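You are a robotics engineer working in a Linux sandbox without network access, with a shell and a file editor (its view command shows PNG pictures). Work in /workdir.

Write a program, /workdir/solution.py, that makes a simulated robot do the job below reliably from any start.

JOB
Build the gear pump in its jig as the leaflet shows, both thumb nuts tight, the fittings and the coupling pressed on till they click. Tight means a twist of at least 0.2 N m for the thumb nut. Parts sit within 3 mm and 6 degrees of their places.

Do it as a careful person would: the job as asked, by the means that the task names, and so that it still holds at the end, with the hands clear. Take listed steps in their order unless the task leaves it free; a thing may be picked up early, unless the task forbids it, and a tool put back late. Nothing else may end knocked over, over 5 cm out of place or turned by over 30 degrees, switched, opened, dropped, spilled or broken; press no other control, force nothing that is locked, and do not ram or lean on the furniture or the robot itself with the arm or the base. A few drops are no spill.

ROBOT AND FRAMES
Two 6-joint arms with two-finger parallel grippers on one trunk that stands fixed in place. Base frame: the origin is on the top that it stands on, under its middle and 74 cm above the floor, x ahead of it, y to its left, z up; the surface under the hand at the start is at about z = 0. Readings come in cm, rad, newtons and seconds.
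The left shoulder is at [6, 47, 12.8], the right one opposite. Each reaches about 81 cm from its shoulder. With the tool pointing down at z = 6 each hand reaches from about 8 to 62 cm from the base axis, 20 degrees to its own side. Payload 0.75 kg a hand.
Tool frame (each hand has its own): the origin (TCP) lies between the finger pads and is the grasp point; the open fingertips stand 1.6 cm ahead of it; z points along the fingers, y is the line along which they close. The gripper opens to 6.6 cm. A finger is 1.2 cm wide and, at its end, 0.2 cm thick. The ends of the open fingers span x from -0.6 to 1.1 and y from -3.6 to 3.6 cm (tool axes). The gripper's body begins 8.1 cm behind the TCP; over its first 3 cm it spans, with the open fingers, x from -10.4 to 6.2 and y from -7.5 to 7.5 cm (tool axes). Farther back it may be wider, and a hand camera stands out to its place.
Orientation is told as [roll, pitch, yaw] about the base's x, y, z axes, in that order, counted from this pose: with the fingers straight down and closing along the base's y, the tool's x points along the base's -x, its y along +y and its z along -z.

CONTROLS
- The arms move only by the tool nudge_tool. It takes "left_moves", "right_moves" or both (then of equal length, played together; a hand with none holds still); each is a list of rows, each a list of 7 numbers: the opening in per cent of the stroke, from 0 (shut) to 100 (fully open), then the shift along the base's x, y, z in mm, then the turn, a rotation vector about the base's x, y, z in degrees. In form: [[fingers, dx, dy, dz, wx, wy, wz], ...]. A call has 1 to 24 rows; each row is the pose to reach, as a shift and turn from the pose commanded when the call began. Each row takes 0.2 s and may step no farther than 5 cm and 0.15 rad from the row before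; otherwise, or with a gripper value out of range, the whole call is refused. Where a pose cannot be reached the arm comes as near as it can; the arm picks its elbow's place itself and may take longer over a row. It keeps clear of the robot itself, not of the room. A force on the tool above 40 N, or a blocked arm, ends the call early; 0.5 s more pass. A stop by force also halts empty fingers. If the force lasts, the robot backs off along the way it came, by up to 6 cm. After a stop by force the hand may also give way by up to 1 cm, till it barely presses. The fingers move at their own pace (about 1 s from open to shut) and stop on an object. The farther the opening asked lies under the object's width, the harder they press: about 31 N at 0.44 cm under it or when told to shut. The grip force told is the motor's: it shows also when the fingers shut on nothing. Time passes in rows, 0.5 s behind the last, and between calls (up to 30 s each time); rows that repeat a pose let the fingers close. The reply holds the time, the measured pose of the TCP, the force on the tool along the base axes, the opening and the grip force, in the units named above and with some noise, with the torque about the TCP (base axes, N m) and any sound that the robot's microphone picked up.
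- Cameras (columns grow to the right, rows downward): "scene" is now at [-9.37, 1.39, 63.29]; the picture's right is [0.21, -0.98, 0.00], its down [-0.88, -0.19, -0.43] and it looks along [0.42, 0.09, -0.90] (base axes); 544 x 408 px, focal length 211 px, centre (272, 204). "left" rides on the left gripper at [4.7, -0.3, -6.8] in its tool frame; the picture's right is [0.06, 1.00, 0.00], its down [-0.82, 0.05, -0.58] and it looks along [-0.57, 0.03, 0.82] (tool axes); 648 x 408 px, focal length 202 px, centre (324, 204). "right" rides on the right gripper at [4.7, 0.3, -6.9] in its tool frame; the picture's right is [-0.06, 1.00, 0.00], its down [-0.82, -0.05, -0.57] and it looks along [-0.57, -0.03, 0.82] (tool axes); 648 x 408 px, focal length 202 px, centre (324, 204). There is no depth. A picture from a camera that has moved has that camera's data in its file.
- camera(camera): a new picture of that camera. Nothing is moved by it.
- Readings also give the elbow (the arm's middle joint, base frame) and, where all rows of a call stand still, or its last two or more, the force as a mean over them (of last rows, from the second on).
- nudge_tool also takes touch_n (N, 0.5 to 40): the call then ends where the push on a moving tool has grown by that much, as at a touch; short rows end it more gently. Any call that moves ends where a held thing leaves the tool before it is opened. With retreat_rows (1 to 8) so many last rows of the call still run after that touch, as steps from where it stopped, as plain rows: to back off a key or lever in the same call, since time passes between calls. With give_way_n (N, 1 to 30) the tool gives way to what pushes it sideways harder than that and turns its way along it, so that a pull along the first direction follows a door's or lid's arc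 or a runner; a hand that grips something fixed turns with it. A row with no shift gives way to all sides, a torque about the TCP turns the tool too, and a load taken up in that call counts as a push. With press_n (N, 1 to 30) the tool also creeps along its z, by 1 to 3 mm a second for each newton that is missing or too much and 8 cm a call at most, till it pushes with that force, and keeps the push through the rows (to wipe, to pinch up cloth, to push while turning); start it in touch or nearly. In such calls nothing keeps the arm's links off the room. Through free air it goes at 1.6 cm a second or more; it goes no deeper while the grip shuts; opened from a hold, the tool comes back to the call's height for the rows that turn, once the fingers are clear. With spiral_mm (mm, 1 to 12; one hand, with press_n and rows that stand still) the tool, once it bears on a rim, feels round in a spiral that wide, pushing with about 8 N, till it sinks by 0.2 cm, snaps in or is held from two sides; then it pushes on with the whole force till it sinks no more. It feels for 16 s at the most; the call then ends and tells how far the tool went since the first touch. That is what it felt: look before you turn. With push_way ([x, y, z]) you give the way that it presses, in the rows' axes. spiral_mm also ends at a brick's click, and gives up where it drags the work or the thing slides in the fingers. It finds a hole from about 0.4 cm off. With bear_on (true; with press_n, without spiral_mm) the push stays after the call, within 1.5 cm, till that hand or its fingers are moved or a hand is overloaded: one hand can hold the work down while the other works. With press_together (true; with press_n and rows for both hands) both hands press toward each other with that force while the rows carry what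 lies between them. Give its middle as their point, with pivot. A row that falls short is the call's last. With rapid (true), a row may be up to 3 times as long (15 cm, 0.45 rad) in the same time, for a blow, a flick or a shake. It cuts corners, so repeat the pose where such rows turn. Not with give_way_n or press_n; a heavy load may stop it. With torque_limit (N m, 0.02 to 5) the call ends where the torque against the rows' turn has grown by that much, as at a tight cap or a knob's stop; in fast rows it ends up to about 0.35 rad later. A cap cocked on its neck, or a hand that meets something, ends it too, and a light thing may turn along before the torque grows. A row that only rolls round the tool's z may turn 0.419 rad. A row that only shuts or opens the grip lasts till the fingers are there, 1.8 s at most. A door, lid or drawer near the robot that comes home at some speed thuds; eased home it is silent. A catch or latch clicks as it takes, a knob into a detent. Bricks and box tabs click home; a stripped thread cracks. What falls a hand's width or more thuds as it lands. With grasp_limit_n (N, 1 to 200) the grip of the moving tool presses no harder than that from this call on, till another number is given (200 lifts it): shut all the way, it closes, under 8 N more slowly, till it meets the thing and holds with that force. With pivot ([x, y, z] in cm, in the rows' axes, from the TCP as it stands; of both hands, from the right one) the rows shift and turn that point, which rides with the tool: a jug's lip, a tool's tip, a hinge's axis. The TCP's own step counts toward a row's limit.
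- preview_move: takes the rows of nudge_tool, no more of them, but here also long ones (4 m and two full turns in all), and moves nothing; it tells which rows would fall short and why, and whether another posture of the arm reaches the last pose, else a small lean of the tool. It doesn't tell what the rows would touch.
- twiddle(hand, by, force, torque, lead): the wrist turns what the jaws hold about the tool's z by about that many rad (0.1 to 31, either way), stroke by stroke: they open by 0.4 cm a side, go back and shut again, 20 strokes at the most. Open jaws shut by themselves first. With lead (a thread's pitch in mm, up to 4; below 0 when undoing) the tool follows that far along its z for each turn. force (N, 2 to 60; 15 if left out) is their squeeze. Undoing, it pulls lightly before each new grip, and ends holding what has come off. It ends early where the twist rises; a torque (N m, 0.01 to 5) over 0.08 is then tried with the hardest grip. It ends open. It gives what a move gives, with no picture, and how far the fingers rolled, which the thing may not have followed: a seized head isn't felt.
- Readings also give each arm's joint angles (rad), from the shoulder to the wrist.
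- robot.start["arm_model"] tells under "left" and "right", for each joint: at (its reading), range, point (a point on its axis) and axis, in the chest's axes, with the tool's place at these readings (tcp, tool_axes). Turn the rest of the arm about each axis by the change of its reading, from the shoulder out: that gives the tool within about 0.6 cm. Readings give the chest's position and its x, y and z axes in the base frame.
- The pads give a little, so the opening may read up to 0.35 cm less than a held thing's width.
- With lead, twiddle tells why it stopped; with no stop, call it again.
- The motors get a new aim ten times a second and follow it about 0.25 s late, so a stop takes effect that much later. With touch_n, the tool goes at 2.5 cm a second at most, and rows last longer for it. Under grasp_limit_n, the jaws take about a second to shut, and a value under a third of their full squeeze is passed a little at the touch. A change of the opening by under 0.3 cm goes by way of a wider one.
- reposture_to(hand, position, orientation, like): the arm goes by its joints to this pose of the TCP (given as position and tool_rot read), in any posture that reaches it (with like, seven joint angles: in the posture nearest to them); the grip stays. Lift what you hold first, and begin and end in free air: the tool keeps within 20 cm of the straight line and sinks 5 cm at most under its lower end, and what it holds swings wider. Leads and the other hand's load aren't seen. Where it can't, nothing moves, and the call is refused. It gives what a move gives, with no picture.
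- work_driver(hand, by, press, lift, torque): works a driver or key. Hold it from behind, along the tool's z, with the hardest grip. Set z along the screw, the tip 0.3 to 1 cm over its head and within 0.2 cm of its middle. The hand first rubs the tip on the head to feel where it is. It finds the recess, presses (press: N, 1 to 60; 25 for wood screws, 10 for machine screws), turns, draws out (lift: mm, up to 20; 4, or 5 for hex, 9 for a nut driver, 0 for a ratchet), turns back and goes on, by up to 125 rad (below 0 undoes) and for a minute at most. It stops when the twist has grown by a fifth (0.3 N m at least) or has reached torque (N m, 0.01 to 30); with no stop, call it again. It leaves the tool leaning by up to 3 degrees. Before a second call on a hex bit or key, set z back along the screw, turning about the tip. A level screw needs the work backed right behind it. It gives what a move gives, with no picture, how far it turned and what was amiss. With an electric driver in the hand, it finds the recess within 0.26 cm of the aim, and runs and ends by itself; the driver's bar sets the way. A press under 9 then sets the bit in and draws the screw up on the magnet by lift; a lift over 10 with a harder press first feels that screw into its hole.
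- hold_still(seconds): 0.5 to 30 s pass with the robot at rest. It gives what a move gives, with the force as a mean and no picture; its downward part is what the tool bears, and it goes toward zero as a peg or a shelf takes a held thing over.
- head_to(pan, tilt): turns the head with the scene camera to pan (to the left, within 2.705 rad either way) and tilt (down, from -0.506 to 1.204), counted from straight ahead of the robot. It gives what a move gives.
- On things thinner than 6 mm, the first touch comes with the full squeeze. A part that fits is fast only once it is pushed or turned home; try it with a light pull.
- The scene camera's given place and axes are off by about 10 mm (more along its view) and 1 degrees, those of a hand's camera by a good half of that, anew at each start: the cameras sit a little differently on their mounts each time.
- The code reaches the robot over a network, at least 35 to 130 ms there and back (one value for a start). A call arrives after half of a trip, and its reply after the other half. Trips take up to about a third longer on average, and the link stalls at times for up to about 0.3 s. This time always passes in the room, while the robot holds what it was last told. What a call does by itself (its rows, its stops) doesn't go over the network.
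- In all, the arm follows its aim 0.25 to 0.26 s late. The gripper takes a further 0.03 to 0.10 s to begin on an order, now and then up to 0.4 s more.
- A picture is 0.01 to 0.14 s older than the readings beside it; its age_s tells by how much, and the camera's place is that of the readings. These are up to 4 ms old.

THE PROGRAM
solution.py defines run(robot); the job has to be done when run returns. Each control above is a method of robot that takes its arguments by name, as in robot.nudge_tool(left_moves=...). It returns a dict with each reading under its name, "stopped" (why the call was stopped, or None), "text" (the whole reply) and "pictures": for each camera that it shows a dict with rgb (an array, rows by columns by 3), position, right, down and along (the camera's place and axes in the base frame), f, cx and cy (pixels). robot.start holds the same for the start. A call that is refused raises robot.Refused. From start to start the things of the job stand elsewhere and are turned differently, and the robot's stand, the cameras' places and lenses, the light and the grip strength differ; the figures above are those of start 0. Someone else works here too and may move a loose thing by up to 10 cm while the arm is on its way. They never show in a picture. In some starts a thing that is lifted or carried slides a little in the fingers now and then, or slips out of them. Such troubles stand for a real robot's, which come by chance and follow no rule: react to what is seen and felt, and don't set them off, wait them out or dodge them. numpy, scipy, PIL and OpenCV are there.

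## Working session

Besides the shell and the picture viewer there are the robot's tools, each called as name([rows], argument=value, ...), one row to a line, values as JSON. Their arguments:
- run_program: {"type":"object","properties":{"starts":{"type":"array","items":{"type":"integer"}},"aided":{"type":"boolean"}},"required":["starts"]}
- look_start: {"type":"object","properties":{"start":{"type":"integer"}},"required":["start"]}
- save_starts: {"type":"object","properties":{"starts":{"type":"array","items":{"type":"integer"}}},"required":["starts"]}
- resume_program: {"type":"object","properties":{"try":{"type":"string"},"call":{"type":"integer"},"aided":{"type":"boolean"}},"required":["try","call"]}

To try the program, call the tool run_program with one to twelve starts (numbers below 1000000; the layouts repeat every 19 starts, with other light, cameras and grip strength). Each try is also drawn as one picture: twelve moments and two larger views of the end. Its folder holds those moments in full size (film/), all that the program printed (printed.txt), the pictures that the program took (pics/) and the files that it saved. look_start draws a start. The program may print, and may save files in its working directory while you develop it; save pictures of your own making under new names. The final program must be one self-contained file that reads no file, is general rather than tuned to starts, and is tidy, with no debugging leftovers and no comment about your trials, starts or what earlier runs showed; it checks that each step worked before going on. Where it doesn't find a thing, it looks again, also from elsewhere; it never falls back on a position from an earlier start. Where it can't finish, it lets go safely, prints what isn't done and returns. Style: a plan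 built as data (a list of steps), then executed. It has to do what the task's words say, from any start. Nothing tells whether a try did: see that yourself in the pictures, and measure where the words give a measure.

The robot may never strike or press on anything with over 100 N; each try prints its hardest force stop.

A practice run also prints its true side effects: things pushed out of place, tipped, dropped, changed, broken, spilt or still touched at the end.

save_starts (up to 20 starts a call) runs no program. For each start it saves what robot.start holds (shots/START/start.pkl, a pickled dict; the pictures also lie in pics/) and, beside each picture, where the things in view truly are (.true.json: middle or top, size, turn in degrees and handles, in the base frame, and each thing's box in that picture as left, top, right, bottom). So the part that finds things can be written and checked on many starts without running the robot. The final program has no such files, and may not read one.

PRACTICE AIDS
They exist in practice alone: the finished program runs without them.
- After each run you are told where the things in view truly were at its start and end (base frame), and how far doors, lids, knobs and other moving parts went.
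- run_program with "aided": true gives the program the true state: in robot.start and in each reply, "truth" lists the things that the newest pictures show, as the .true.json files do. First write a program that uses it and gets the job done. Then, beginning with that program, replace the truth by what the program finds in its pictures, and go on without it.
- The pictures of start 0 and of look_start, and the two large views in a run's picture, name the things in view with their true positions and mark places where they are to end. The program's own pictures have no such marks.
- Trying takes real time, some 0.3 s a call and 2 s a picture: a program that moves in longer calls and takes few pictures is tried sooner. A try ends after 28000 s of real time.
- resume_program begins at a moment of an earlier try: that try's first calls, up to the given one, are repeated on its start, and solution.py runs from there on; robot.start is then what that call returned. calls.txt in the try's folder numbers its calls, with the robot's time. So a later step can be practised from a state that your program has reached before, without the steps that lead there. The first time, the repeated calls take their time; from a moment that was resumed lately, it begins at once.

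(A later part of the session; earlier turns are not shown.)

```bash
cd /workdir; cat dev/src/e_bench.py dev/src/f_finding.py
```

```text
# ---------------------------------------------------------------- the bench

class Bench:
    """The robot's arms and what it knows of the things before it."""

    def __init__(self, robot):
        self.robot = robot
        self.arms = [Arm(robot, side) for side in ("left", "right")]
        self.furniture = [(MAST, pose())] + [(ARM_FOOT, pose(arm.shoulder * [1, 1, 0])) for arm in self.arms]
        self.jig = pose()
        self.sightings = []
        self.scenery = []
        self.things = []        # all that stands or lies about; what an arm holds is its load

    def obstacles(self, but=None):
        return self.furniture + [(JIG, self.jig)] + [(thing.kind.shape, thing.pose) for thing in self.things if thing is not but]

    # ------------------------------------------------------------ getting about

    def raised(self, arm, q, height):
        """Joints that hold the tool as q does but that high, nearer to the shoulder if need be."""
        T = arm.tool_at(q)
        inward = unit((arm.shoulder - origin(T)) * [1, 1, 0])
        poses = pose(Z * max(0, height - T[2, 3]) + np.outer(np.arange(14), inward)) @ T
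        options = arm.joints_for(poses)
        good = (arm.room(options) > 0) & (np.abs(options[:, 5] - q[5]) < 1)
        return options[np.argmax(good)] if good.any() else q

    def travel(self, arm, goal):
        """Go to these joint values by the shortest of a few routes that keeps clear of everything."""
        arm.fix_aim()
        points = hand_points(max(arm.opening, arm.grip * STROKE / 100))[::2]
        points = np.r_[points, carry(arm.load.pose, arm.load.kind.shape.corners)] if arm.load else points
        obstacles, start = self.obstacles(), arm.joints

        def leeway(joints):
            poses = arm.tool_at(joints)
            return np.minimum(clearance(poses, points, obstacles), carry(poses, points)[..., 2].min(-1))

        routes = [[goal]]
        for height in (12, 16, 21):
            up, over = self.raised(arm, start, height), self.raised(arm, goal, height)
            middle = (up + over) / 2
            inner = arm.joints_for(pose(np.r_[24, arm.shoulder[1] * 0.4, height + 3]) @ DOWN)
            routes += [[up, goal], [over, goal], [up, over, goal], [up, np.r_[inner[:5], middle[5]], over, goal]]
        ends, merits = leeway(np.array([start, goal])), []
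        for route in routes:
            stops = [start, *route]
            joints = np.concatenate([np.linspace(a, b, 3 + int(25 * np.abs(b - a).max())) for a, b in zip(stops, stops[1:])])
            way = origin(arm.tool_at(joints))
            wanted = np.minimum(ends[0] + 0.3 * norm(way - way[0]), ends[1] + 0.3 * norm(way - way[-1])) - 0.2
            merits.append((leeway(joints) - np.minimum(wanted, 3)).min())
            if merits[-1] >= 0:
                break
        if not arm.swing(*routes[np.argmax(merits)]):
            raise Trouble(f"the {arm.side} arm was stopped on its way")

    def park(self, arm):
        goal = arm.joints_for(pose((33, arm.shoulder[1], 25)) @ DOWN)
        if np.abs(goal - arm.joints)[:5].max() > 0.15:
            self.travel(arm, np.r_[goal[:5], np.clip(arm.joints[5], -1.6, 1.6)])

    def take_turn(self, arm):
        for other in self.arms:
            if other is not arm:
                self.park(other)
        return arm

    # ------------------------------------------------------------ calibration

    def jig_misses(self, arm, joints, seen, values):
        """How far the jig, seen from the tool at these joints, lies from where the values have it."""
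        return gap(pose((*values[18:20], 0), Z * values[20]), arm.tool_at(joints, values[:18]) @ seen)

    def jig_slopes(self, arm, joints, seen):
        values = np.r_[arm.errors, self.jig[:2, 3], heading(self.jig)]
        misses = self.jig_misses(arm, joints, seen, values)
        slopes = [self.jig_misses(arm, joints, seen, values + 1e-5 * step) - misses for step in np.eye(21)]
        return misses, np.stack(slopes, -1) / 1e-5

    def learn(self, arm, view, found):
        """Add a sighting of the jig and work out both arms' errors and the jig's place anew."""
        blur = spread(0.05, 0.002)
        weight = inv(np.eye(6) + found.information @ blur) @ found.information
        self.sightings.append((arm, view.joints, inv(view.camera @ inv(arm.mount)) @ found.pose, weight))
        prior = np.r_[ERROR_SPREAD, ERROR_SPREAD, 3, 3, 0.3] ** -2.0
        for _ in range(3):
            normal = np.diag(prior)
            pull = -prior * np.r_[self.arms[0].errors, self.arms[1].errors, 0, 0, 0]
            for index, each in enumerate(self.arms):
                own = [sighting[1:] for sighting in self.sightings if sighting[0] is each]
                if own:
                    joints, seen, weights = map(np.array, zip(*own))
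                    misses, slopes = self.jig_slopes(each, joints, seen)
                    weights = weights / (1 + np.einsum("ni,nij,nj->n", misses, weights, misses) / 30)[:, None, None] ** (_ > 1)
                    columns = np.r_[18 * index + np.arange(18), 36, 37, 38]
                    normal[np.ix_(columns, columns)] += np.einsum("nia,nij,njb->ab", slopes, weights, slopes, optimize=True)
                    pull[columns] -= np.einsum("nia,nij,nj->a", slopes, weights, misses)
            change = np.linalg.solve(normal, pull)
            for index, each in enumerate(self.arms):
                each.errors = each.errors + change[18 * index:18 * index + 18]
            self.jig = moved(self.jig, np.r_[change[36:38], 0, 0, 0, change[38]])
        self.covariance = inv(normal)

    def doubt(self, arm):
        """The covariance of this arm's errors and of the jig's place."""
        if not self.sightings:
            return np.diag(np.r_[ERROR_SPREAD, 1.5, 1.5, 0.05] ** 2)
        columns = np.r_[18 * self.arms.index(arm) + np.arange(18), 36, 37, 38]
        return self.covariance[np.ix_(columns, columns)]

    def outlooks(self, arm):
        """Joints from which this arm's camera has the whole jig in sight."""
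        random, count = np.random.default_rng(0), 2500
        places = origin(self.jig) + random.uniform((-24, -30, 13), (10, 30, 22), (count, 3))
        poses = pose(places, random.uniform(-0.4, 0.4, (count, 3)) * [1, 1, 0]) @ about(Z, random.uniform(-np.pi, np.pi, count)) @ DOWN
        joints = arm.joints_for(poses)
        keep = (arm.room(joints) > 0.05) & (np.abs(joints[:, 3]) < 0.7) & (norm(places - origin(self.jig)) < 30)
        poses, joints = poses[keep], joints[keep]
        marks = carry(inv(poses) @ self.jig, lattice((-4, 0, 4), (-9, -3, 3, 9), [1.5]))
        view = View(arm.lens, arm.mount, [(fingers(STROKE), pose())])
        seen = view.sees(marks.reshape(-1, 3)).reshape(len(poses), -1).mean(1)
        keep = (seen > 0.9) & (clearance(poses, hand_points(STROKE)[::2], self.obstacles(), 5) > 4.5)
        return joints[keep]

    def calibrate(self, arm, looks=7):
        """Look at the jig from the places that tell most about the arm's errors. Returns the views."""
        joints, views = self.outlooks(self.take_turn(arm)), []
        blur, done = spread(0.08, 0.004), 0
        for _ in range(2 * looks):
            poses = arm.tool_at(joints)
            slopes = self.jig_slopes(arm, joints, inv(poses) @ self.jig)[1]
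            gain = np.linalg.slogdet(slopes @ self.doubt(arm) @ np.swapaxes(slopes, 1, 2) + blur)[1]
            gain -= 0.25 * np.abs(joints - arm.joints).max(1)
            if not done:
                gain = -norm((origin(poses @ arm.mount) - origin(self.jig))[:, :2])
            choice = np.argmax(gain)
            self.travel(arm, joints[choice])
            joints = np.delete(joints, choice, 0)
            view = arm.look()
            slopes = self.jig_slopes(arm, view.joints, inv(arm.tool) @ self.jig)[1]
            covariance = slopes @ self.doubt(arm) @ slopes.T + 2 * blur
            start = climb(contrast(view, JIG, self.jig, 6 if not done else 3), self.jig, covariance, count=400 if done else 1500)
            found = fit([view], JIG, self.jig, 4 * covariance, start, (6, 4, 3, 2, 1.5))
            if found.support > 0.55 and found.count > 100:
                self.learn(arm, view, found)
                views.append(view)
                done += 1
            if done == looks:
                return views
        raise Trouble(f"the {arm.side} camera could not make out the jig")


# ---------------------------------------------------------------- finding things

CELL = 0.25
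CELLS = lattice(np.arange(-8, 72, CELL), np.arange(-56, 56, CELL), [0]).reshape(320, 448, 3)
ROUGH = spread((0.6, 0.6, 0.15), (0.004, 0.004, 0.07))     # how well a chart tells a pose
JITTER = spread(0.04, 0.002)                                # what one move adds to the doubt of a pose
WARM, GREY = {"red", "orange", "bronze", "brass"}, {"steel", "white"}


class Chart:
    """Several views of the bench laid over each other, with what is known blanked out."""

    def __init__(self, views, furniture):
        self.views = views
        self.clear = [(~view.covered(view.blockers + furniture, 4)).astype(np.float32) for view in views]
        self.paints = [dict(view.paints) for view in views]

    def blank(self, kind, T):
        """Take the paints of this thing out of the pictures."""
        paints = {paint for paint, _, _ in kind.marks} | GREY
        paints |= WARM if paints & WARM else set()
        for view, own in zip(self.views, self.paints):
            margin = 1 + int(0.5 * view.focal / norm(origin(T) - origin(view.camera)))
            free = ~view.covered([(kind.shape, T)], min(margin, 8))
            for paint in own if kind is LEAFLET else paints:
                own[paint] = own[paint] * free

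    def layer(self, paint, z, slack):
        """How much of a paint shows at each cell of that height, or within slack cells of it."""
        total, weights = 0.0, 0.02
        for view, clear, paints in zip(self.views, self.clear, self.paints):
            back = inv(view.camera)
            plane = np.c_[back[:3, 1] * CELL, back[:3, 0] * CELL, carry(back, CELLS[0, :1] + z * Z)[0]]
            warp = np.array([[view.focal, 0, view.centre[0]], [0, view.focal, view.centre[1]], [0, 0, 1]]) @ plane
            weight, values = (cv2.warpPerspective(image, warp, CELLS.shape[1::-1], flags=cv2.INTER_LINEAR | cv2.WARP_INVERSE_MAP)
                              for image in (clear, paints[paint].astype(np.float32)))
            sight = origin(view.camera) - z * Z - CELLS[::4, ::4]
            sharpness = (sight @ view.camera[:3, 2] < -1) * np.clip(sight[..., 2] * 600 / norm(sight) ** 3, 0, 1)
            weight *= cv2.resize(sharpness, CELLS.shape[1::-1])
            total, weights = total + weight * cv2.dilate(values, np.ones((2 * slack + 1,) * 2)), weights + weight
        return total / weights

    def spot(self, kind, allowed, foot=0.0):
        """The best score and pose for a kind that stands on the allowed cells."""
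        slight, stride, edge = kind.shape.corners[:, 0].max() < 0.7, 1 if kind.turns > 2 else 2, 100
        layers = [np.pad(self.layer(paint, foot + spots[0, 2], int(slight and weight > 0)), edge) for paint, spots, weight in kind.marks]
        cells, allowed, best = CELLS[::stride, ::stride], allowed[::stride, ::stride], (-9.0, pose())
        for angle in [0.0] if kind.turns > 2 else np.radians(np.arange(0, 360 / kind.turns, 4)):
            scores = np.where(allowed, 0, -9).astype(np.float32)
            for layer, (_, spots, weight) in zip(layers, kind.marks):
                for row, column in np.rint(carry(about(Z, angle), spots)[:, :2] / CELL).astype(int) + edge:
                    scores += weight / len(spots) * layer[row:row + CELLS.shape[0]:stride, column:column + CELLS.shape[1]:stride]
            scores = cv2.blur(scores, (3, 3)) if slight else scores
            cell = np.unravel_index(np.argmax(scores), scores.shape)
            if scores[cell] > best[0]:
                best = (scores[cell], pose(cells[cell] + foot * Z, angle * Z))
        return best


def cells_of(shape, T, margin=0.0, z=0.3):
    return shape.distance(carry(inv(T), CELLS + z * Z)) < margin


class Finder(Bench):

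    def overview(self):
        """A picture from the head, with both arms out of the way."""
        for arm in self.arms:
            self.park(arm)
        self.robot.head_to(pan=0.0, tilt=1.1)
        picture = self.robot.camera(camera="scene")["pictures"]["scene"]
        return View(picture, camera_pose(picture))

    def floor(self):
        """The cells on which a loose thing may stand."""
        free = (CELLS[..., 0] > -6) & (CELLS[..., 0] < 62) & (np.abs(CELLS[..., 1]) < 50)
        for shape, T in self.furniture:
            free &= ~cells_of(shape, T, -0.3, 1.0)
        return free & ~cells_of(JIG, self.jig, 0, 2.0)

    def rough_out(self, scene):
        """Find the jig and what stands tall from the head's picture."""
        chart = Chart([scene], self.furniture)
        score, self.jig = chart.spot(STAND, self.floor() & (np.abs(CELLS[..., 1]) < 30))
        if score < 0.4:
            raise Trouble("the jig is not to be seen")
        self.jig = self.jig @ about(Z, wrapped(heading(self.jig), np.pi) - heading(self.jig))
        chart.blank(STAND, self.jig)
        for kind in (LEAFLET, CARTON):
            score, T = chart.spot(kind, CELLS[..., 0] > self.jig[0, 3] + 6)
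            if score > 0.3:
                self.furniture.append((kind.shape, T))
                self.scenery.append((kind, T))
                chart.blank(kind, T)

    def true_up(self, scene):
        """Correct the head camera's pose by the jig, whose place the hands have measured."""
        covariance = spread(1.0, 0.015)
        start = climb(contrast(scene, JIG, self.jig, 2), self.jig, covariance, count=1000)
        found = fit([scene], JIG, self.jig, covariance, start, (3, 2, 1.5))
        if found.support > 0.5:
            scene.camera = self.jig @ inv(found.pose) @ scene.camera
        return scene

    def take_stock(self, views, kinds):
        """Find one thing for each of these kinds in the views. Returns the kinds that did not show."""
        chart, free, missing = Chart(views, self.furniture[:3]), self.floor(), []
        for kind, T in [(STAND, self.jig), *self.scenery] + [(thing.kind, thing.pose) for thing in self.things]:
            chart.blank(kind, T)
        for kind in kinds:
            homes = [thing.pose for thing in self.things if thing.kind is {DOWEL: SHAFT_BLOCK, WASHER: REST}.get(kind)]
            if kind is WASHER and homes:
                score, T = 1, homes[0] @ pose((2.6 * (-1) ** sum(thing.kind is kind for thing in self.things), 0, 1.2))
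            elif kind is DOWEL and homes:
                score, T = chart.spot(kind, cells_of(SHAFT_BLOCK.shape, homes[0], -0.8, 0.9), 0.5)
            else:
                score, T = chart.spot(kind, free)
            if score > 0.3:
                self.things.append(Thing(kind, T, ROUGH))
                chart.blank(kind, T)
            else:
                missing.append(kind)
        return missing

    def survey(self, kinds):
        scene, views = self.overview(), []
        self.rough_out(scene)
        for arm in self.arms:
            arm.find_mount([arm.lens])
            views += self.calibrate(arm)
        views = self.sweep(CELLS[::12, ::12][self.floor()[::12, ::12]], views, 6)
        return self.take_stock(views + [self.true_up(scene)], kinds)

    def guesses(self, thing):
        """The poses, with their doubts, that a thing may have that is only roughly known."""
        kind, T = thing.kind, thing.pose
        poses = [T @ about(Z, angle) for angle in {1: (0, np.pi), 12: TOOTH * np.arange(3) / 3}.get(kind.turns, [0])]
        if JIG.distance(origin(inv(self.jig) @ T) + 0.4 * Z) < 0.8 and T[2, 3] < 0.3:
            poses += [pose(PLATE_TOP * Z) @ each for each in poses]
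        return poses

    def measure(self, view, thing):
        """Refine a standing thing's pose by this view."""
        others = self.obstacles(thing)
        poses = self.guesses(thing) if thing.doubt is ROUGH else [thing.pose]
        found, merit = max((recognise(view, thing.kind, T, thing.doubt + JITTER, others) for T in poses), key=lambda pair: pair[1])
        if merit < 0.4:
            raise Lost(thing)
        thing.pose, thing.doubt = found.pose, found.covariance

    def sweep(self, spots, views, looks):
        """Add pictures from the hands to the views till these spots are well seen."""
        random, count = np.random.default_rng(len(views)), 500

        def sharpness(cameras, lens):
            local = carry(inv(cameras), spots)
            heights = origin(cameras)[..., 2:]
            seen = lens.read(~lens.covered(lens.blockers, 4), lens.project(carry(lens.camera, local))) * (local[..., 2] > 1)
            return seen * np.minimum(heights * 800 / norm(local) ** 3, 1)

        options = []
        for arm in self.arms:
            places = spots[random.integers(len(spots), size=count)] + random.uniform((-12, -12, 15), (12, 12, 24), (count, 3))
            poses = pose(places, random.uniform(-0.4, 0.4, (count, 3)) * [1, 1, 0]) @ about(Z, random.uniform(-np.pi, np.pi, count)) @ DOWN
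            joints = arm.joints_for(poses)
            keep = (arm.room(joints) > 0.05) & (np.abs(joints[:, 3]) < 0.7)
            keep[keep] = clearance(poses[keep], hand_points(STROKE)[::2], self.obstacles(), 5) > 4.5
            lens = View(arm.lens, arm.mount, [(fingers(STROKE), pose())])
            options.append((arm, joints[keep], sharpness(poses[keep] @ arm.mount, lens)))
        seen, chosen = sum((sharpness(view.camera, view) for view in views), np.zeros(len(spots))), []
        for _ in range(looks):
            gains = [(np.exp(-seen) * (1 - np.exp(-gain))).sum(-1) for _, _, gain in options]
            side = np.argmax([gain.max(initial=0) for gain in gains])
            if len(gains[side]):
                arm, joints, gain = options[side]
                chosen.append((side, joints[np.argmax(gains[side])]))
                seen = seen + gain[np.argmax(gains[side])]
        for side, joints in sorted(chosen, key=lambda choice: (choice[0], choice[1][5])):
            arm = self.take_turn(self.arms[side])
            arm.grip = 100.0
            self.travel(arm, joints)
            views.append(arm.look())
        return views
```

```bash
cd /workdir; cat dev/src/g_handling.py dev/src/h_job.py
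```

```text
# ---------------------------------------------------------------- picking and placing

RELAY = 9.0         # the strain that makes it worth putting a thing down on the way


@dataclass
class Hold:
    """A way to take a thing from where it is to where it is to be."""
    arm: Arm
    take: np.ndarray    # the tool's pose at either end
    put: np.ndarray
    goal: np.ndarray    # the thing's pose at the end
    strain: float


def tool_for(kind, held, goal, near):
    """The tool's pose, turned much as near is, at which a thing held so is at goal."""
    if kind.round:
        now = near @ held
        return moved(now, np.r_[origin(goal) - origin(now), np.cross(now[:3, 2], goal[:3, 2])]) @ inv(held)
    poses = goal @ kind.spins @ inv(held)
    return poses[np.argmin(norm(gap(near, poses)[:, 3:]))]


def top_over(thing, tool):
    """How far the top of a thing stands above the point where that tool pinches."""
    return carry(thing.pose, thing.kind.shape.corners)[:, 2].max() - carry(tool, thing.kind.pinch[None])[0, 2]


class Handler(Finder):

    def strain(self, arm, poses, opening, width, obstacles):
        """How awkward each of these poses of the tool is; infinite where it cannot be had."""
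        joints = arm.joints_for(poses)
        room = np.minimum(arm.room(joints), arm.room(arm.joints_for(pose(3.5 * Z) @ poses)) + 0.05)
        good = (room > 0.04) & (poses[..., 2, 2] < -0.5)
        points, shut = hand_points(min(opening, STROKE)), hand_points(width)
        points = np.r_[points, shut[shut[:, 2] > 0]]
        clear = np.minimum(clearance(poses[good], points, obstacles, 1.2), carry(poses[good], points[points[:, 2] < 0])[..., 2].min(-1))
        strains = np.full(good.shape, np.inf)
        strains[good] = (3 * (1.2 - clear) ** 2 + 60 * np.maximum(0.2 - clear, 0) + 6 * np.maximum(0.3 - room[good], 0)
                         + joints[good][:, 3] ** 2 + 0.05 * np.abs(joints[good][:, 5]))
        return strains

    def best_hold(self, thing, start, goal, arms, steepest):
        """The least awkward way to take the thing from start to goal, leaning no more than steepest there."""
        kind, obstacles, holds = thing.kind, self.obstacles(thing), []
        bearings, leans = lattice(kind.bearings, np.radians(np.arange(-180, 180, 7.5))).T
        grasps = pose(kind.grip * Z) @ about(Z, bearings) @ about(Y, leans) @ DOWN @ pose(-kind.pinch)
        ends = [T @ kind.spins @ grasps[:, None] for T in (start, goal)]
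        leans = [np.pi - tilt(poses) for poses in ends]
        fair = (leans[0].min(1) < (kind.steepest if tilt(start) < 0.1 and tilt(goal) < 0.1 else 1)) & (leans[1].min(1) < steepest)
        shy = pose(max(0.7 - kind.grip, 0) * Z)
        for arm in arms:
            strains = [self.strain(arm, shy @ poses[fair], kind.width + gape, kind.width, obstacles)
                       + lean[fair] + 3 * lean[fair] ** 2 + 30 * poses[fair][..., 2, 1] ** 2
                       for poses, gape, lean in zip(ends, (1.8, 0.8), leans)]
            totals = strains[0].min(1) + strains[1].min(1)
            if np.isfinite(totals).any():
                best = np.argmin(totals)
                holds.append(Hold(arm, *(poses[fair][best, np.argmin(strain[best])] for poses, strain in zip(ends, strains)), goal, totals[best]))
        return min(holds, key=lambda hold: hold.strain, default=Hold(None, start, goal, goal, np.inf))

    def free_spots(self, thing, near):
        """A few places on the bench with room for a hand, where both arms come."""
        spots = lattice(np.arange(12, 44, 2), np.arange(-24, 25, 2), [0])
        size = norm(thing.kind.shape.corners[:, :2]).max()
        room = clearance(pose(spots), np.array([[0, 0, 0.3], [0, 0, 2]]), self.obstacles(thing), size + 5) - size
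        reach = np.max([norm((spots - arm.shoulder)[:, :2]) for arm in self.arms], 0)
        merit, chosen = room - 0.4 * np.maximum(reach - 54, 0) - 0.02 * norm(spots - near), []
        for _ in range(3):
            chosen.append(spots[np.argmax(merit)])
            merit[norm(spots - chosen[-1]) < 5] = -np.inf
        return chosen

    def next_hold(self, thing, goal, steepest):
        """The hold that takes the thing to goal, or else to a place from which that is easier."""
        kind = thing.kind
        best = self.best_hold(thing, thing.pose, goal, self.arms, steepest)
        least = best.strain
        if least < RELAY:
            return best
        if tilt(thing.pose) > 2.4:
            rests = [about(Z, yaw) @ T for T in kind.rests()[:1] for yaw in np.arange(4) * np.pi / 2]
        else:
            rests = about(Z, np.arange(4) * np.pi / 2 if kind.turns == 1 else [0.0])
        for spot in self.free_spots(thing, origin(thing.pose)):
            for T in pose(spot) @ np.array(rests):
                first = self.best_hold(thing, thing.pose, T, self.arms, 1.0)
                if first.strain + RELAY - 2 < least:
                    total = first.strain + RELAY - 2 + (self.best_hold(thing, T, goal, self.arms, steepest).strain if tilt(T) < 0.1 else 0)
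                    if total < least:
                        best, least = first, total
        if least > 60:
            raise Trouble(f"no hand can bring the {kind.name} to its place")
        return best

    def reach_up(self, arm, T, *rises):
        """Joints for T raised by the first of these heights that the arm can reach."""
        joints = arm.joints_for(along(Z, rises) @ T)
        return joints[np.argmax(arm.room(joints) > 0)]

    def first_look(self, arm, thing, take, over):
        """Look at the thing from above the grasp, and from another side than the grasp itself will."""
        shifts = lattice((-3.5, -2, 0), (-2.5, 0, 2.5), (-4, -2.5, -1))
        poses = pose(over * Z) @ take @ pose(shifts)
        joints, middle = arm.joints_for(poses), carry(thing.pose, thing.kind.middle[None])[0]
        rows = View(arm.lens, pose()).project(carry(inv(poses @ arm.mount), middle[None]))[:, 0, 1]
        parallax = norm(unit(origin(poses @ arm.mount) - middle) - unit(origin(take @ arm.mount) - middle))
        merit = (parallax - 0.03 * shifts[:, 2] - 0.02 * np.maximum(65 - rows, 0) - 9 * (arm.room(joints) < 0)
                 - 0.06 * np.abs(shifts[:, 1]) + clearance(poses, hand_points(STROKE)[::2], self.obstacles(), 2))
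        self.travel(arm, joints[np.argmax(merit)])
        return arm.look()

    def grasp(self, thing, hold, steepest):
        """Look at the thing and close the fingers on it. Returns the hold as it came out."""
        kind, arm = thing.kind, self.take_turn(hold.arm)
        over = top_over(thing, hold.take) + 1.3
        arm.grip = min(100 * (kind.width + 1.8) / STROKE, 100)
        self.measure(self.first_look(arm, thing, hold.take, over), thing)
        hold, before = self.best_hold(thing, thing.pose, hold.goal, [arm], steepest), thing.pose
        if hold.strain > 40:
            raise Trouble(f"the {arm.side} hand cannot take the {kind.name} as it lies")
        self.travel(arm, self.reach_up(arm, hold.take, over + 1.5, over + 0.5))
        arm.line(pose(over * Z) @ hold.take)
        self.measure(arm.look(), thing)
        take = tool_for(kind, inv(hold.take) @ before, thing.pose, hold.take)
        take[2, 3] += max(0.06 - carry(take, hand_points(kind.width))[:, 2].min(), 0)
        arm.line(pose(0.7 * Z) @ take, 0.8)
        arm.settle(take, kind.pinch, 0.1, 2)
        if arm.lower(take, kind.pinch) < 0.3:
            arm.set_opening(0)
        if abs(arm.opening - kind.width + 0.15) > 0.35:
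            self.withdraw(arm, kind.width + 1.8, over)
            thing.doubt = ROUGH
            raise Trouble(f"the fingers missed the {kind.name}")
        held = inv(arm.tool) @ thing.pose
        held[1, 3] -= carry(held, kind.grip * Z[None])[0, 1]
        thing.pose, thing.doubt = held, turned(thing.doubt, inv(arm.tool)) + spread((0.04, 0.03, 0.04), (0.01, 0.015, 0.02))
        self.things.remove(thing)
        arm.load = thing
        return hold

    def measure_held(self, view, arm):
        """Refine the pose of the arm's load by this view."""
        thing, tool = arm.load, arm.tool
        doubt = turned(thing.doubt + spread((0.04, 0.01, 0.04), (0.003, 0.01, 0.005)), tool)
        found, merit = recognise(view, thing.kind, tool @ thing.pose, doubt)
        thing.pose, thing.doubt = inv(tool) @ found.pose, turned(found.covariance, inv(tool))

    def withdraw(self, arm, opening, rise):
        arm.set_opening(opening)
        arm.line(pose(rise * Z) @ arm.tool, 1.0)

    def let_go(self, arm):
        thing, arm.load = arm.load, None
        thing.pose, thing.doubt = arm.tool @ thing.pose, spread(0.12, 0.02)
        self.things.append(thing)
        self.withdraw(arm, thing.kind.width + 0.8, top_over(thing, arm.tool) + 2)

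    def set_down(self, arm, goal, near):
        """Put the arm's load on the bench, with the tool turned much as near is."""
        thing = arm.load
        self.travel(arm, self.reach_up(arm, tool_for(thing.kind, thing.pose, goal, near), 3, 2))
        self.measure_held(arm.look(), arm)
        put = tool_for(thing.kind, thing.pose, goal, near)
        arm.line(pose(1.0 * Z) @ put, 0.8)
        arm.settle(put, origin(thing.pose), 0.2)
        arm.lower(pose(-0.6 * Z) @ put, origin(thing.pose), 0.35, push=0.25)
        resting = put @ thing.pose
        self.let_go(arm)
        thing.pose, thing.doubt = resting, ROUGH


# ---------------------------------------------------------------- the job

LEAD = 0.0175       # how far a thumb nut sinks for each rad
SWEEP = 2.8         # how far the tool rolls either way
TIGHT = 0.2         # N m
ATTEMPTS = 8
DITHER = [(0, 0, 0), (0, 0, 0), (0.12, 0, 0), (-0.06, 0.1, 0), (-0.06, -0.1, 0)]


@dataclass
class Step:
    """Fit a part of this kind. Heights are those of its underside, in the jig's frame."""
    kind: Kind
    place: tuple
    seat: float         # where it ends
    entry: float        # where its close fit begins
    clear: float        # above which it meets nothing
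    finish: str = "rest"

    @property
    def stop(self):
        """How far the part is lowered before it is finished."""
        return self.entry if self.finish == "screw" else self.seat


class Builder(Handler):

    def fitted(self, kind):
        return [thing for thing in self.things if thing.fitted and thing.kind is kind]

    def sight_jig(self, view, arm):
        """Where the jig lies as the arm reckons at this moment."""
        shape = Shape().join(JIG, pose())
        for thing in self.things:
            if thing.fitted:
                shape.join(thing.kind.shape, inv(self.jig) @ thing.pose, edges=thing.kind in (HOUSING, COVER))
        others = [(thing.kind.shape, thing.pose) for thing in self.things if not thing.fitted]
        others += [(arm.load.kind.shape, arm.tool @ arm.load.pose)] if arm.load else []
        found = fit([view], shape, self.jig, spread(0.1, 0.005), others=others)
        return found.pose if found.support > 0.4 else self.jig

    def place_of(self, step, height):
        """The pose of the step's part at that height over its place."""
        turn = 0.0
        if step.kind is IDLER_GEAR:
            turn = TOOTH / 2 - heading(inv(self.jig) @ self.fitted(DRIVE_GEAR)[0].pose)
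        return self.jig @ pose((*step.place, height), turn * Z)

    def line_up(self, arm, step, near, dither):
        """Look at the held part and its place. Returns the tool's pose for its stop."""
        view, thing = arm.look(), arm.load
        self.measure_held(view, arm)
        shift = self.sight_jig(view, arm) @ inv(self.jig)
        if step.kind is IDLER_GEAR:
            mate = self.fitted(DRIVE_GEAR)[0]
            found = fit([view], mate.kind.shape, shift @ mate.pose, spread(0.05, (0.01, 0.01, 0.03)), others=[(thing.kind.shape, arm.tool @ thing.pose)])
            mate.pose = inv(shift) @ found.pose
        return pose(dither) @ tool_for(thing.kind, thing.pose, shift @ self.place_of(step, step.stop), near)

    def sink(self, arm, target):
        """Lower a part that has entered its place. True if it gets down to the target."""
        return arm.lower(pose(-0.15 * Z) @ target, origin(arm.load.pose), steer=False) < 0.7

    def insert(self, arm, step, near):
        """Bring the held part to its place and lower it. Returns the tool's pose for its stop."""
        thing, entry, clear = arm.load, step.entry - step.stop, step.clear - step.stop
        target = tool_for(thing.kind, thing.pose, self.place_of(step, step.stop), near)
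        self.travel(arm, self.reach_up(arm, target, clear + 2.5, clear + 1.6))
        for dither in DITHER:
            arm.line(pose((clear + 1.2) * Z) @ target, 0.8)
            target, foot = self.line_up(arm, step, near, dither), origin(thing.pose)
            if clear > entry:
                arm.lower(pose((clear + 0.4) * Z) @ target, foot)
                arm.settle(target, foot, 0.07)
            arm.lower(pose((entry + 0.5) * Z) @ target, foot)
            target, foot = self.line_up(arm, step, near, dither), origin(thing.pose)
            arm.settle(target, foot)
            left = arm.lower(pose((entry - 0.45) * Z) @ target, foot, 0.33)
            if left < 0.9 if step.finish == "screw" else left < 0.2 and self.sink(arm, target):
                return target
            arm.line(pose(1.0 * Z) @ arm.tool, 0.5)
        raise Trouble(f"the {thing.kind.name} does not go in")

    def screw_on(self, arm, target):
        """Turn the nut that stands on its stud, stroke by stroke, till it is tight."""
        turned = 0.0
        while turned < 60:
            start = arm.joints[5]
            if not arm.roll(pose(-LEAD * (SWEEP - start) * Z) @ arm.tool, SWEEP, torque_limit=TIGHT):
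                break
            turned += SWEEP - start
            goal = pose(-min(LEAD * turned, 0.7) * Z) @ target
            arm.set_opening(NUT.width + 1.1)
            arm.roll(goal, -SWEEP)
            arm.settle(goal @ about(Z, arm.joints[5] - arm.joints_for(goal)[5]), NUT.pinch, 0.1, 2)
            arm.set_opening(0)
        for _ in range(6):
            if abs(arm.reply[arm.side + "_ft_torque"][2]) > 1.8 * TIGHT:
                return
            arm.shove(np.r_[np.zeros(5), 0.01])
        raise Trouble("the thumb nut does not get tight")

    def press_home(self, arm, target):
        """Press ever harder on the held part till it clicks."""
        bend, count = arm.bend(4, origin(arm.load.pose)), 0
        while count < 2 or count < 7 and "snap" not in arm.heard and "click" not in arm.heard:
            count += 1
            if not arm.shove(bend):
                count = 0
                break
        arm.shove(-count * bend)
        if "snap" not in arm.heard and "click" not in arm.heard:
            raise Trouble(f"the {arm.load.kind.name} does not click")

    def check(self, arm, thing, step):
        """See that the part that was let go sits in its place."""
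        view, seat = arm.look(), self.place_of(step, step.seat)
        shift = self.sight_jig(view, arm) @ inv(self.jig)
        self.measure(view, thing)
        thing.pose = inv(shift) @ thing.pose
        miss = inv(seat) @ thing.pose
        if norm(miss[:2, 3]) > 0.3 or miss[2, 3] > 0.4 or tilt(miss) > 0.1:
            raise Trouble(f"the {thing.kind.name} does not sit right")
        thing.pose, thing.fitted = seat @ about(Z, heading(miss) if thing.kind.turns == 12 else 0.0), True

    def part_for(self, step):
        loose = [thing for thing in self.things if thing.kind is step.kind and not thing.fitted]
        return min(loose, key=lambda thing: norm(origin(thing.pose) - origin(self.place_of(step, step.seat)))) if loose else self.search(step.kind)

    def attempt(self, step):
        thing, goal, steepest = self.part_for(step), self.place_of(step, step.stop), step.kind.steepest
        hold = self.next_hold(thing, goal, steepest)
        hold = self.grasp(thing, hold, steepest if hold.goal is goal else 1.0)
        arm = hold.arm
        arm.heard = ""
        arm.line(pose(2.5 * Z) @ arm.tool, 0.8)
        if hold.goal is not goal:
            self.set_down(arm, hold.goal, hold.put)
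            return False
        target = self.insert(arm, step, hold.put)
        if step.finish != "rest":
            {"screw": self.screw_on, "press": self.press_home}[step.finish](arm, target)
        self.let_go(arm)
        self.check(arm, thing, step)
        return True

    def search(self, kind):
        raise NotImplementedError

    def carry_out(self, step):
        for _ in range(ATTEMPTS):
            if self.attempt(step):
                return
        raise Trouble(f"the {step.kind.name} could not be fitted")


PLAN = [
    Step(AXLE, IDLER_HOLE, seat=1.8, entry=BASE_TOP, clear=BASE_TOP),
    *(Step(DOWEL, hole, seat=1.8, entry=BASE_TOP, clear=BASE_TOP) for hole in DOWEL_HOLES),
    Step(DRIVE_GEAR, DRIVE_HOLE, seat=1.9, entry=BASE_TOP, clear=BASE_TOP),
    Step(IDLER_GEAR, IDLER_HOLE, seat=BASE_TOP, entry=4.4, clear=5.6),
    Step(HOUSING, (0, 0), seat=BASE_TOP, entry=5.4, clear=8.1),
    Step(COVER, (0, 0), seat=HOUSING_TOP, entry=5.6, clear=8.1),
    *(Step(WASHER, stud, seat=COVER_TOP, entry=STUD_TOP, clear=STUD_TOP) for stud in STUDS),
    Step(BUSH, DRIVE_HOLE, seat=4.7, entry=COVER_TOP, clear=8.1),
    *(Step(NUT, stud, seat=6.0, entry=STUD_TOP, clear=STUD_TOP, finish="screw") for stud in STUDS),
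    Step(INLET, INLET_PORT, seat=4.8, entry=COVER_TOP, clear=COVER_TOP, finish="press"),
    Step(OUTLET, OUTLET_PORT, seat=4.8, entry=COVER_TOP, clear=COVER_TOP, finish="press"),
    Step(COUPLING, DRIVE_HOLE, seat=6.9, entry=8.1, clear=8.1, finish="press"),
]
STOCK = [HOUSING, COVER, SHAFT_BLOCK, FITTING_BLOCK, REST, NUT, NUT, COUPLING, IDLER_GEAR, BUSH,
         INLET, OUTLET, DRIVE_GEAR, AXLE, DOWEL, DOWEL, WASHER, WASHER]
```

```bash
cd /workdir; cat solution.py dev/harness.py dev/rig.py dev/build.py; cat dev/sheet.py; cat dev/replay.py; ls runs | tail -20; df -h /workdir; free -m
```

```text
import sys; sys.path.insert(0,'/workdir/dev')
from harness import *
import resource
def run(robot):
    robot=rig.Proxy(robot); install(robot)
    b=Builder(robot); say('missing',[k.name for k in b.survey(STOCK)])
    for i,step in enumerate(PLAN):
        save(b,f'{i} {step.kind.name}')
        try: b.carry_out(step)
        except Trouble as e:
            say('TROUBLE',e); print('TROUBLE',i,e,robot.n); save(b,'trouble')
            for a in b.arms: a.look()
            robot.camera(camera='scene'); break
    else: print('ALL DONE')
    save(b,'end'); say('rss',resource.getrusage(0).ru_maxrss//1000)
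"""Development harness: logging, checkpoints, overlays."""
import sys,os,pickle,time; sys.path.insert(0,'/workdir/dev')
import pump, rig
from pump import *
from rig import say
PINCH=np.array([0.3,0,1.55])
MM=np.array([10,10,10,57.3,57.3,57.3])
def f(v): return '['+' '.join('%.1f'%x for x in np.ravel(v))+']'
KINDS={'idler axle':AXLE,'dowel':DOWEL,'drive gear':DRIVE_GEAR,'idler gear':IDLER_GEAR,'gear housing':HOUSING,'pump cover':COVER,'small washer':WASHER,'flanged bush':BUSH,'thumb nut':NUT,'inlet fitting':INLET,'outlet fitting':OUTLET,'drive coupling':COUPLING,'shaft block':SHAFT_BLOCK,'fitting block':FITTING_BLOCK,'ribbed rest':REST}
NAME={id(k.shape):k.name for k in KINDS.values()}
class S: robot=None; nfit=0; draw=True
def overlay(v,shape,T,label,others=(),T0=None):
    pts=shape.outline(origin(inv(T)@v.camera))[0]; w=carry(T,pts); px=v.project(w); ok=v.sees(w,others)
    ins=v.inside(px)
    if not ins.any(): return
    lo,hi=px[ins].min(0),px[ins].max(0); u=np.round((lo+hi)/2); r=int(max(hi-lo)*.6)+10
    im=cv2.resize(cv2.getRectSubPix(v.rgb[:,:,::-1].copy(),(2*r,2*r),tuple(u+.5)),(380,380),interpolation=cv2.INTER_CUBIC)
    for q,o in zip(px,ok): cv2.circle(im,tuple(np.round(((q-u-.5+r)*190/r-.5)).astype(int).tolist()),1 if o else 0,(0,255,0) if o else (0,0,255),-1)
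    im=im[::-1,::-1].copy(); cv2.putText(im,label,(4,16),0,0.55,(0,255,255),1); os.makedirs('fits',exist_ok=True); cv2.imwrite('fits/%03d.jpg'%S.nfit,im,[1,92])
def wrap(cls,name,after):
    g=getattr(cls,name)
    def w(*a,**k):
        r=g(*a,**k); after(r,*a,**k); return r
    setattr(cls,name,w)
def install(robot):
    S.robot=robot
    def onfit(r,views,shape,expected,cov,start=None,reaches=None,others=()):
        S.nfit+=1; n=NAME.get(id(shape),'jig' if shape.solids else 'fingers')
        say(f'  #{S.nfit} c{robot.n} fit {n} {f(gap(expected,r.pose)*MM)} sup {r.support:.2f} n{r.count}',end='' if sys._getframe(2).f_code.co_name=='recognise' else '\n')
        if S.draw: overlay(views[-1],shape,r.pose,f'{S.nfit} {n} {r.support:.2f}',others)
    wrap(pump,'fit',onfit); wrap(pump,'recognise',lambda r,*a,**k: say(f' merit {r[1]:.2f} sd {f(np.sqrt(np.diag(r[0].covariance))*MM)}'))
    wrap(Arm,'settle',lambda r,a,*x,**k: say(f'  c{robot.n} settle {f(r*MM)}'))
    wrap(Arm,'line',lambda r,a,goal,*x,**k: (not r or sys._getframe(2).f_code.co_name!='lower') and say(f'  c{robot.n} line {f(gap(goal@pose(PINCH),a.tool@pose(PINCH))*MM)} z {origin(a.tool@pose(PINCH))[2]:.2f} F {f(a.reply[a.side+"_wrist_force"])} w {a.opening}'+('' if r else ' CUT '+str(a.reply['stopped']))))
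    wrap(Arm,'set_opening',lambda r,a,w,**k: w==0 and say(f'  c{robot.n} shut -> {a.opening} {a.reply[a.side+"_finger_force"]}N'))
    def oncheck(r,b,arm,thing,step): tell(b,thing.kind)
    wrap(Builder,'check',oncheck)
    wrap(Builder,'screw_on',lambda r,b,arm,t: say('  screwed',arm.reply[arm.side+'_ft_torque'],f(gap(t,arm.tool)[:3]*10)))
    wrap(Builder,'press_home',lambda r,b,arm,t: say('  pressed',arm.heard,f(gap(t,arm.tool)*MM)))
    def ontake(r,a,reply):
        extra={k:v for k,v in reply.items() if not k.startswith(('left_','right_','chest','head','right joints','left joints')) and not k.startswith('stopped in') and k not in('t','text','pictures','truth','arm_model','stops so far') and v}
        if extra: say(f'  c{robot.n} !',str(extra)[:130])
    wrap(Arm,'take',ontake)
    def onhold(h,b,thing,start,goal,*a,**k):
        if sys._getframe(2).f_code.co_name!='next_hold' or len(a)==2 and 0: say('  hold',thing.kind.name,f(origin(start)),'->',f(origin(h.goal)),h.arm and h.arm.side,round(float(h.strain),1),'lean',round(float(180-57.3*tilt(h.take))),'yaws',round(float(57.3*heading(h.take))),round(float(57.3*heading(h.put))))
    wrap(Handler,'best_hold',onhold); wrap(Handler,'next_hold',lambda h,b,thing,*a: onhold(h,b,thing,thing.pose,None))
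    wrap(Arm,'lower',lambda r,a,goal,p,*x,**k: say(f'  c{robot.n} lower {f(gap(goal@pose(p),a.tool@pose(p))*MM)} z {origin(a.tool@pose(p))[2]:.2f} F {f(a.reply[a.side+"_wrist_force"])} w {a.opening}'))
    wrap(Chart,'spot',lambda r,c,k,*a,**kw: say(f'  spot {k.name} {r[0]:.2f} {f(origin(r[1]))} {57.3*heading(r[1]):.0f}'))
class Saver(pickle.Pickler):
    def persistent_id(s,o):
        if o is S.robot: return 'robot'
        if o is ROUGH: return 'rough'
        if isinstance(o,Kind): return 'k:'+o.name
class Loader(pickle.Unpickler):
    def persistent_load(s,i): return S.robot if i=='robot' else ROUGH if i=='rough' else next(k for k in [*KINDS.values(),LEAFLET,CARTON,STAND] if 'k:'+k.name==i)
def save(b,tag):
    os.makedirs('ck',exist_ok=True); Saver(open(f'ck/{S.robot.n}.pk','wb')).dump((b,tag)); say(f'== c{S.robot.n} {tag} cpu {time.process_time():.0f}')
def restore(path): return Loader(open(path,'rb')).load()
def resume(run,n):
    b,tag=restore(f'/workdir/runs/{run}/ck/{n}.pk'); S.robot.n=n; b.__class__=Builder
    return b,tag
def truth_pose(t,kind):
    yaw=np.radians(t['yaw']+(90 if kind in(HOUSING,COVER) else 0))
    return pose((*t['centre'][:2],t['foot_top_z'][0]),Z*yaw)
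def tell(b,kind):
    base=[t for t in rig.all_truth(rig.start_no()).values() if t['name']=='pump base'][0]['centre']
    for t in getattr(S.robot,'now',[]):
        if KINDS.get(t['name']) is kind and norm(np.array(t['centre'][:2])-base[:2])<8: say('  TRUTH',t['name'],f(np.array(t['centre'][:2])-base[:2]),'z',t['foot_top_z'],'yaw',t['yaw'],'tilt',t['tilt'])
"""Logging proxy for development."""
import pickle,time,sys,os,numpy as np
class Proxy:
    def __init__(s,robot):
        s._r=robot; s.start=robot.start; s.Refused=robot.Refused; s.truth={}; s.n=0; s.f=open('log.pk','wb'); s.tag=''
        s._note(robot.start); pickle.dump(('start',{},robot.start,''),s.f)
    def _note(s,r):
        if r.get('truth'): s.now=r['truth']
    def __getattr__(s,name):
        fn=getattr(s._r,name)
        def call(**kw):
            s.n+=1
            r=fn(**kw); s._note(r); s.last=r
            pickle.dump((name,kw,r,s.tag),s.f); s.f.flush()
            return r
        return call
def load(d):
    L=[]; f=open(d+'/log.pk','rb')
    while True:
        try: L.append(pickle.load(f))
        except Exception: return L
LOG=None
def say(*a,**k):
    global LOG
    if LOG is None: LOG=open('dbg.txt','w')
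    print(*a,file=LOG,flush=True,**k)
np.set_printoptions(precision=2,suppress=True,linewidth=200)
def start_no():
    return int(os.path.basename(os.getcwd()).split('start')[1])
def all_truth(n):
    import json; th={}
    for c in ['scene','right','left']:
        for t in json.load(open(f'/workdir/shots/{n%19}/pics/000_{c}.true.json'))['things']: th[(t['name'],round(t['centre'][0]),round(t['centre'][1]))]=t
    return th
import glob
src=''.join(open(f).read() for f in sorted(glob.glob('/workdir/dev/src/*.py')))
open('/workdir/dev/pump.py','w').write(src)
import sys,cv2,numpy as np,glob,os
ims=[]; d=None
for a in sys.argv[1:]:
    if '_' in a: d='/workdir/runs/'+a; continue
    lo,hi=(a.split('-')*2)[:2]
    for k in range(int(lo),int(hi)+1):
        p=f'{d}/fits/{k:03d}.jpg'
        if os.path.exists(p): ims.append(cv2.imread(p))
n=min(5,len(ims))
while len(ims)%n: ims.append(ims[0]*0)
cv2.imwrite('/workdir/tmp/a.png',np.vstack([np.hstack(ims[i:i+n]) for i in range(0,len(ims),n)]))
"""Run a try's solution.py against its logged replies: python dev/replay.py RUN [patch.py]"""
import sys,os,pickle; sys.path.insert(0,'/workdir/dev')
import rig
run=sys.argv[1]; L=rig.load('/workdir/runs/'+run)
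class Fake:
    class Refused(Exception): pass
    start=L[0][2]; n=0
    def __getattr__(s,name):
        def call(**kw):
            Fake.n+=1
            if Fake.n>=len(L) or L[Fake.n][0]!=name: raise SystemExit(f'diverged at {Fake.n}')
            return L[Fake.n][2]
        return call
os.makedirs('/workdir/tmp/rp_'+run.split('_')[1],exist_ok=True); os.chdir('/workdir/tmp/rp_'+run.split('_')[1])
g={'__name__':'solution'}; exec(open(f'/workdir/runs/{run}/solution.py').read(),g)
if len(sys.argv)>2: exec(open(sys.argv[2]).read(),g)
g['run'](Fake())
010_start16
011_start16
012_start16
013_start16
014_start0
014_start16
014_start2
015_start16
016_start16
017_start16
018_start16
019_start16
020_start16
021_start16
022_start16
023_start16
024_start1
024_start2
024_start3
024_start5
Filesystem      Size  Used Avail Use% Mounted on
/dev/vda        252G  3.1G   79G   4% /
               total        used        free      shared  buff/cache   available
Mem:            3984         330        3591          13         284        3654
Swap:              0           0           0
```

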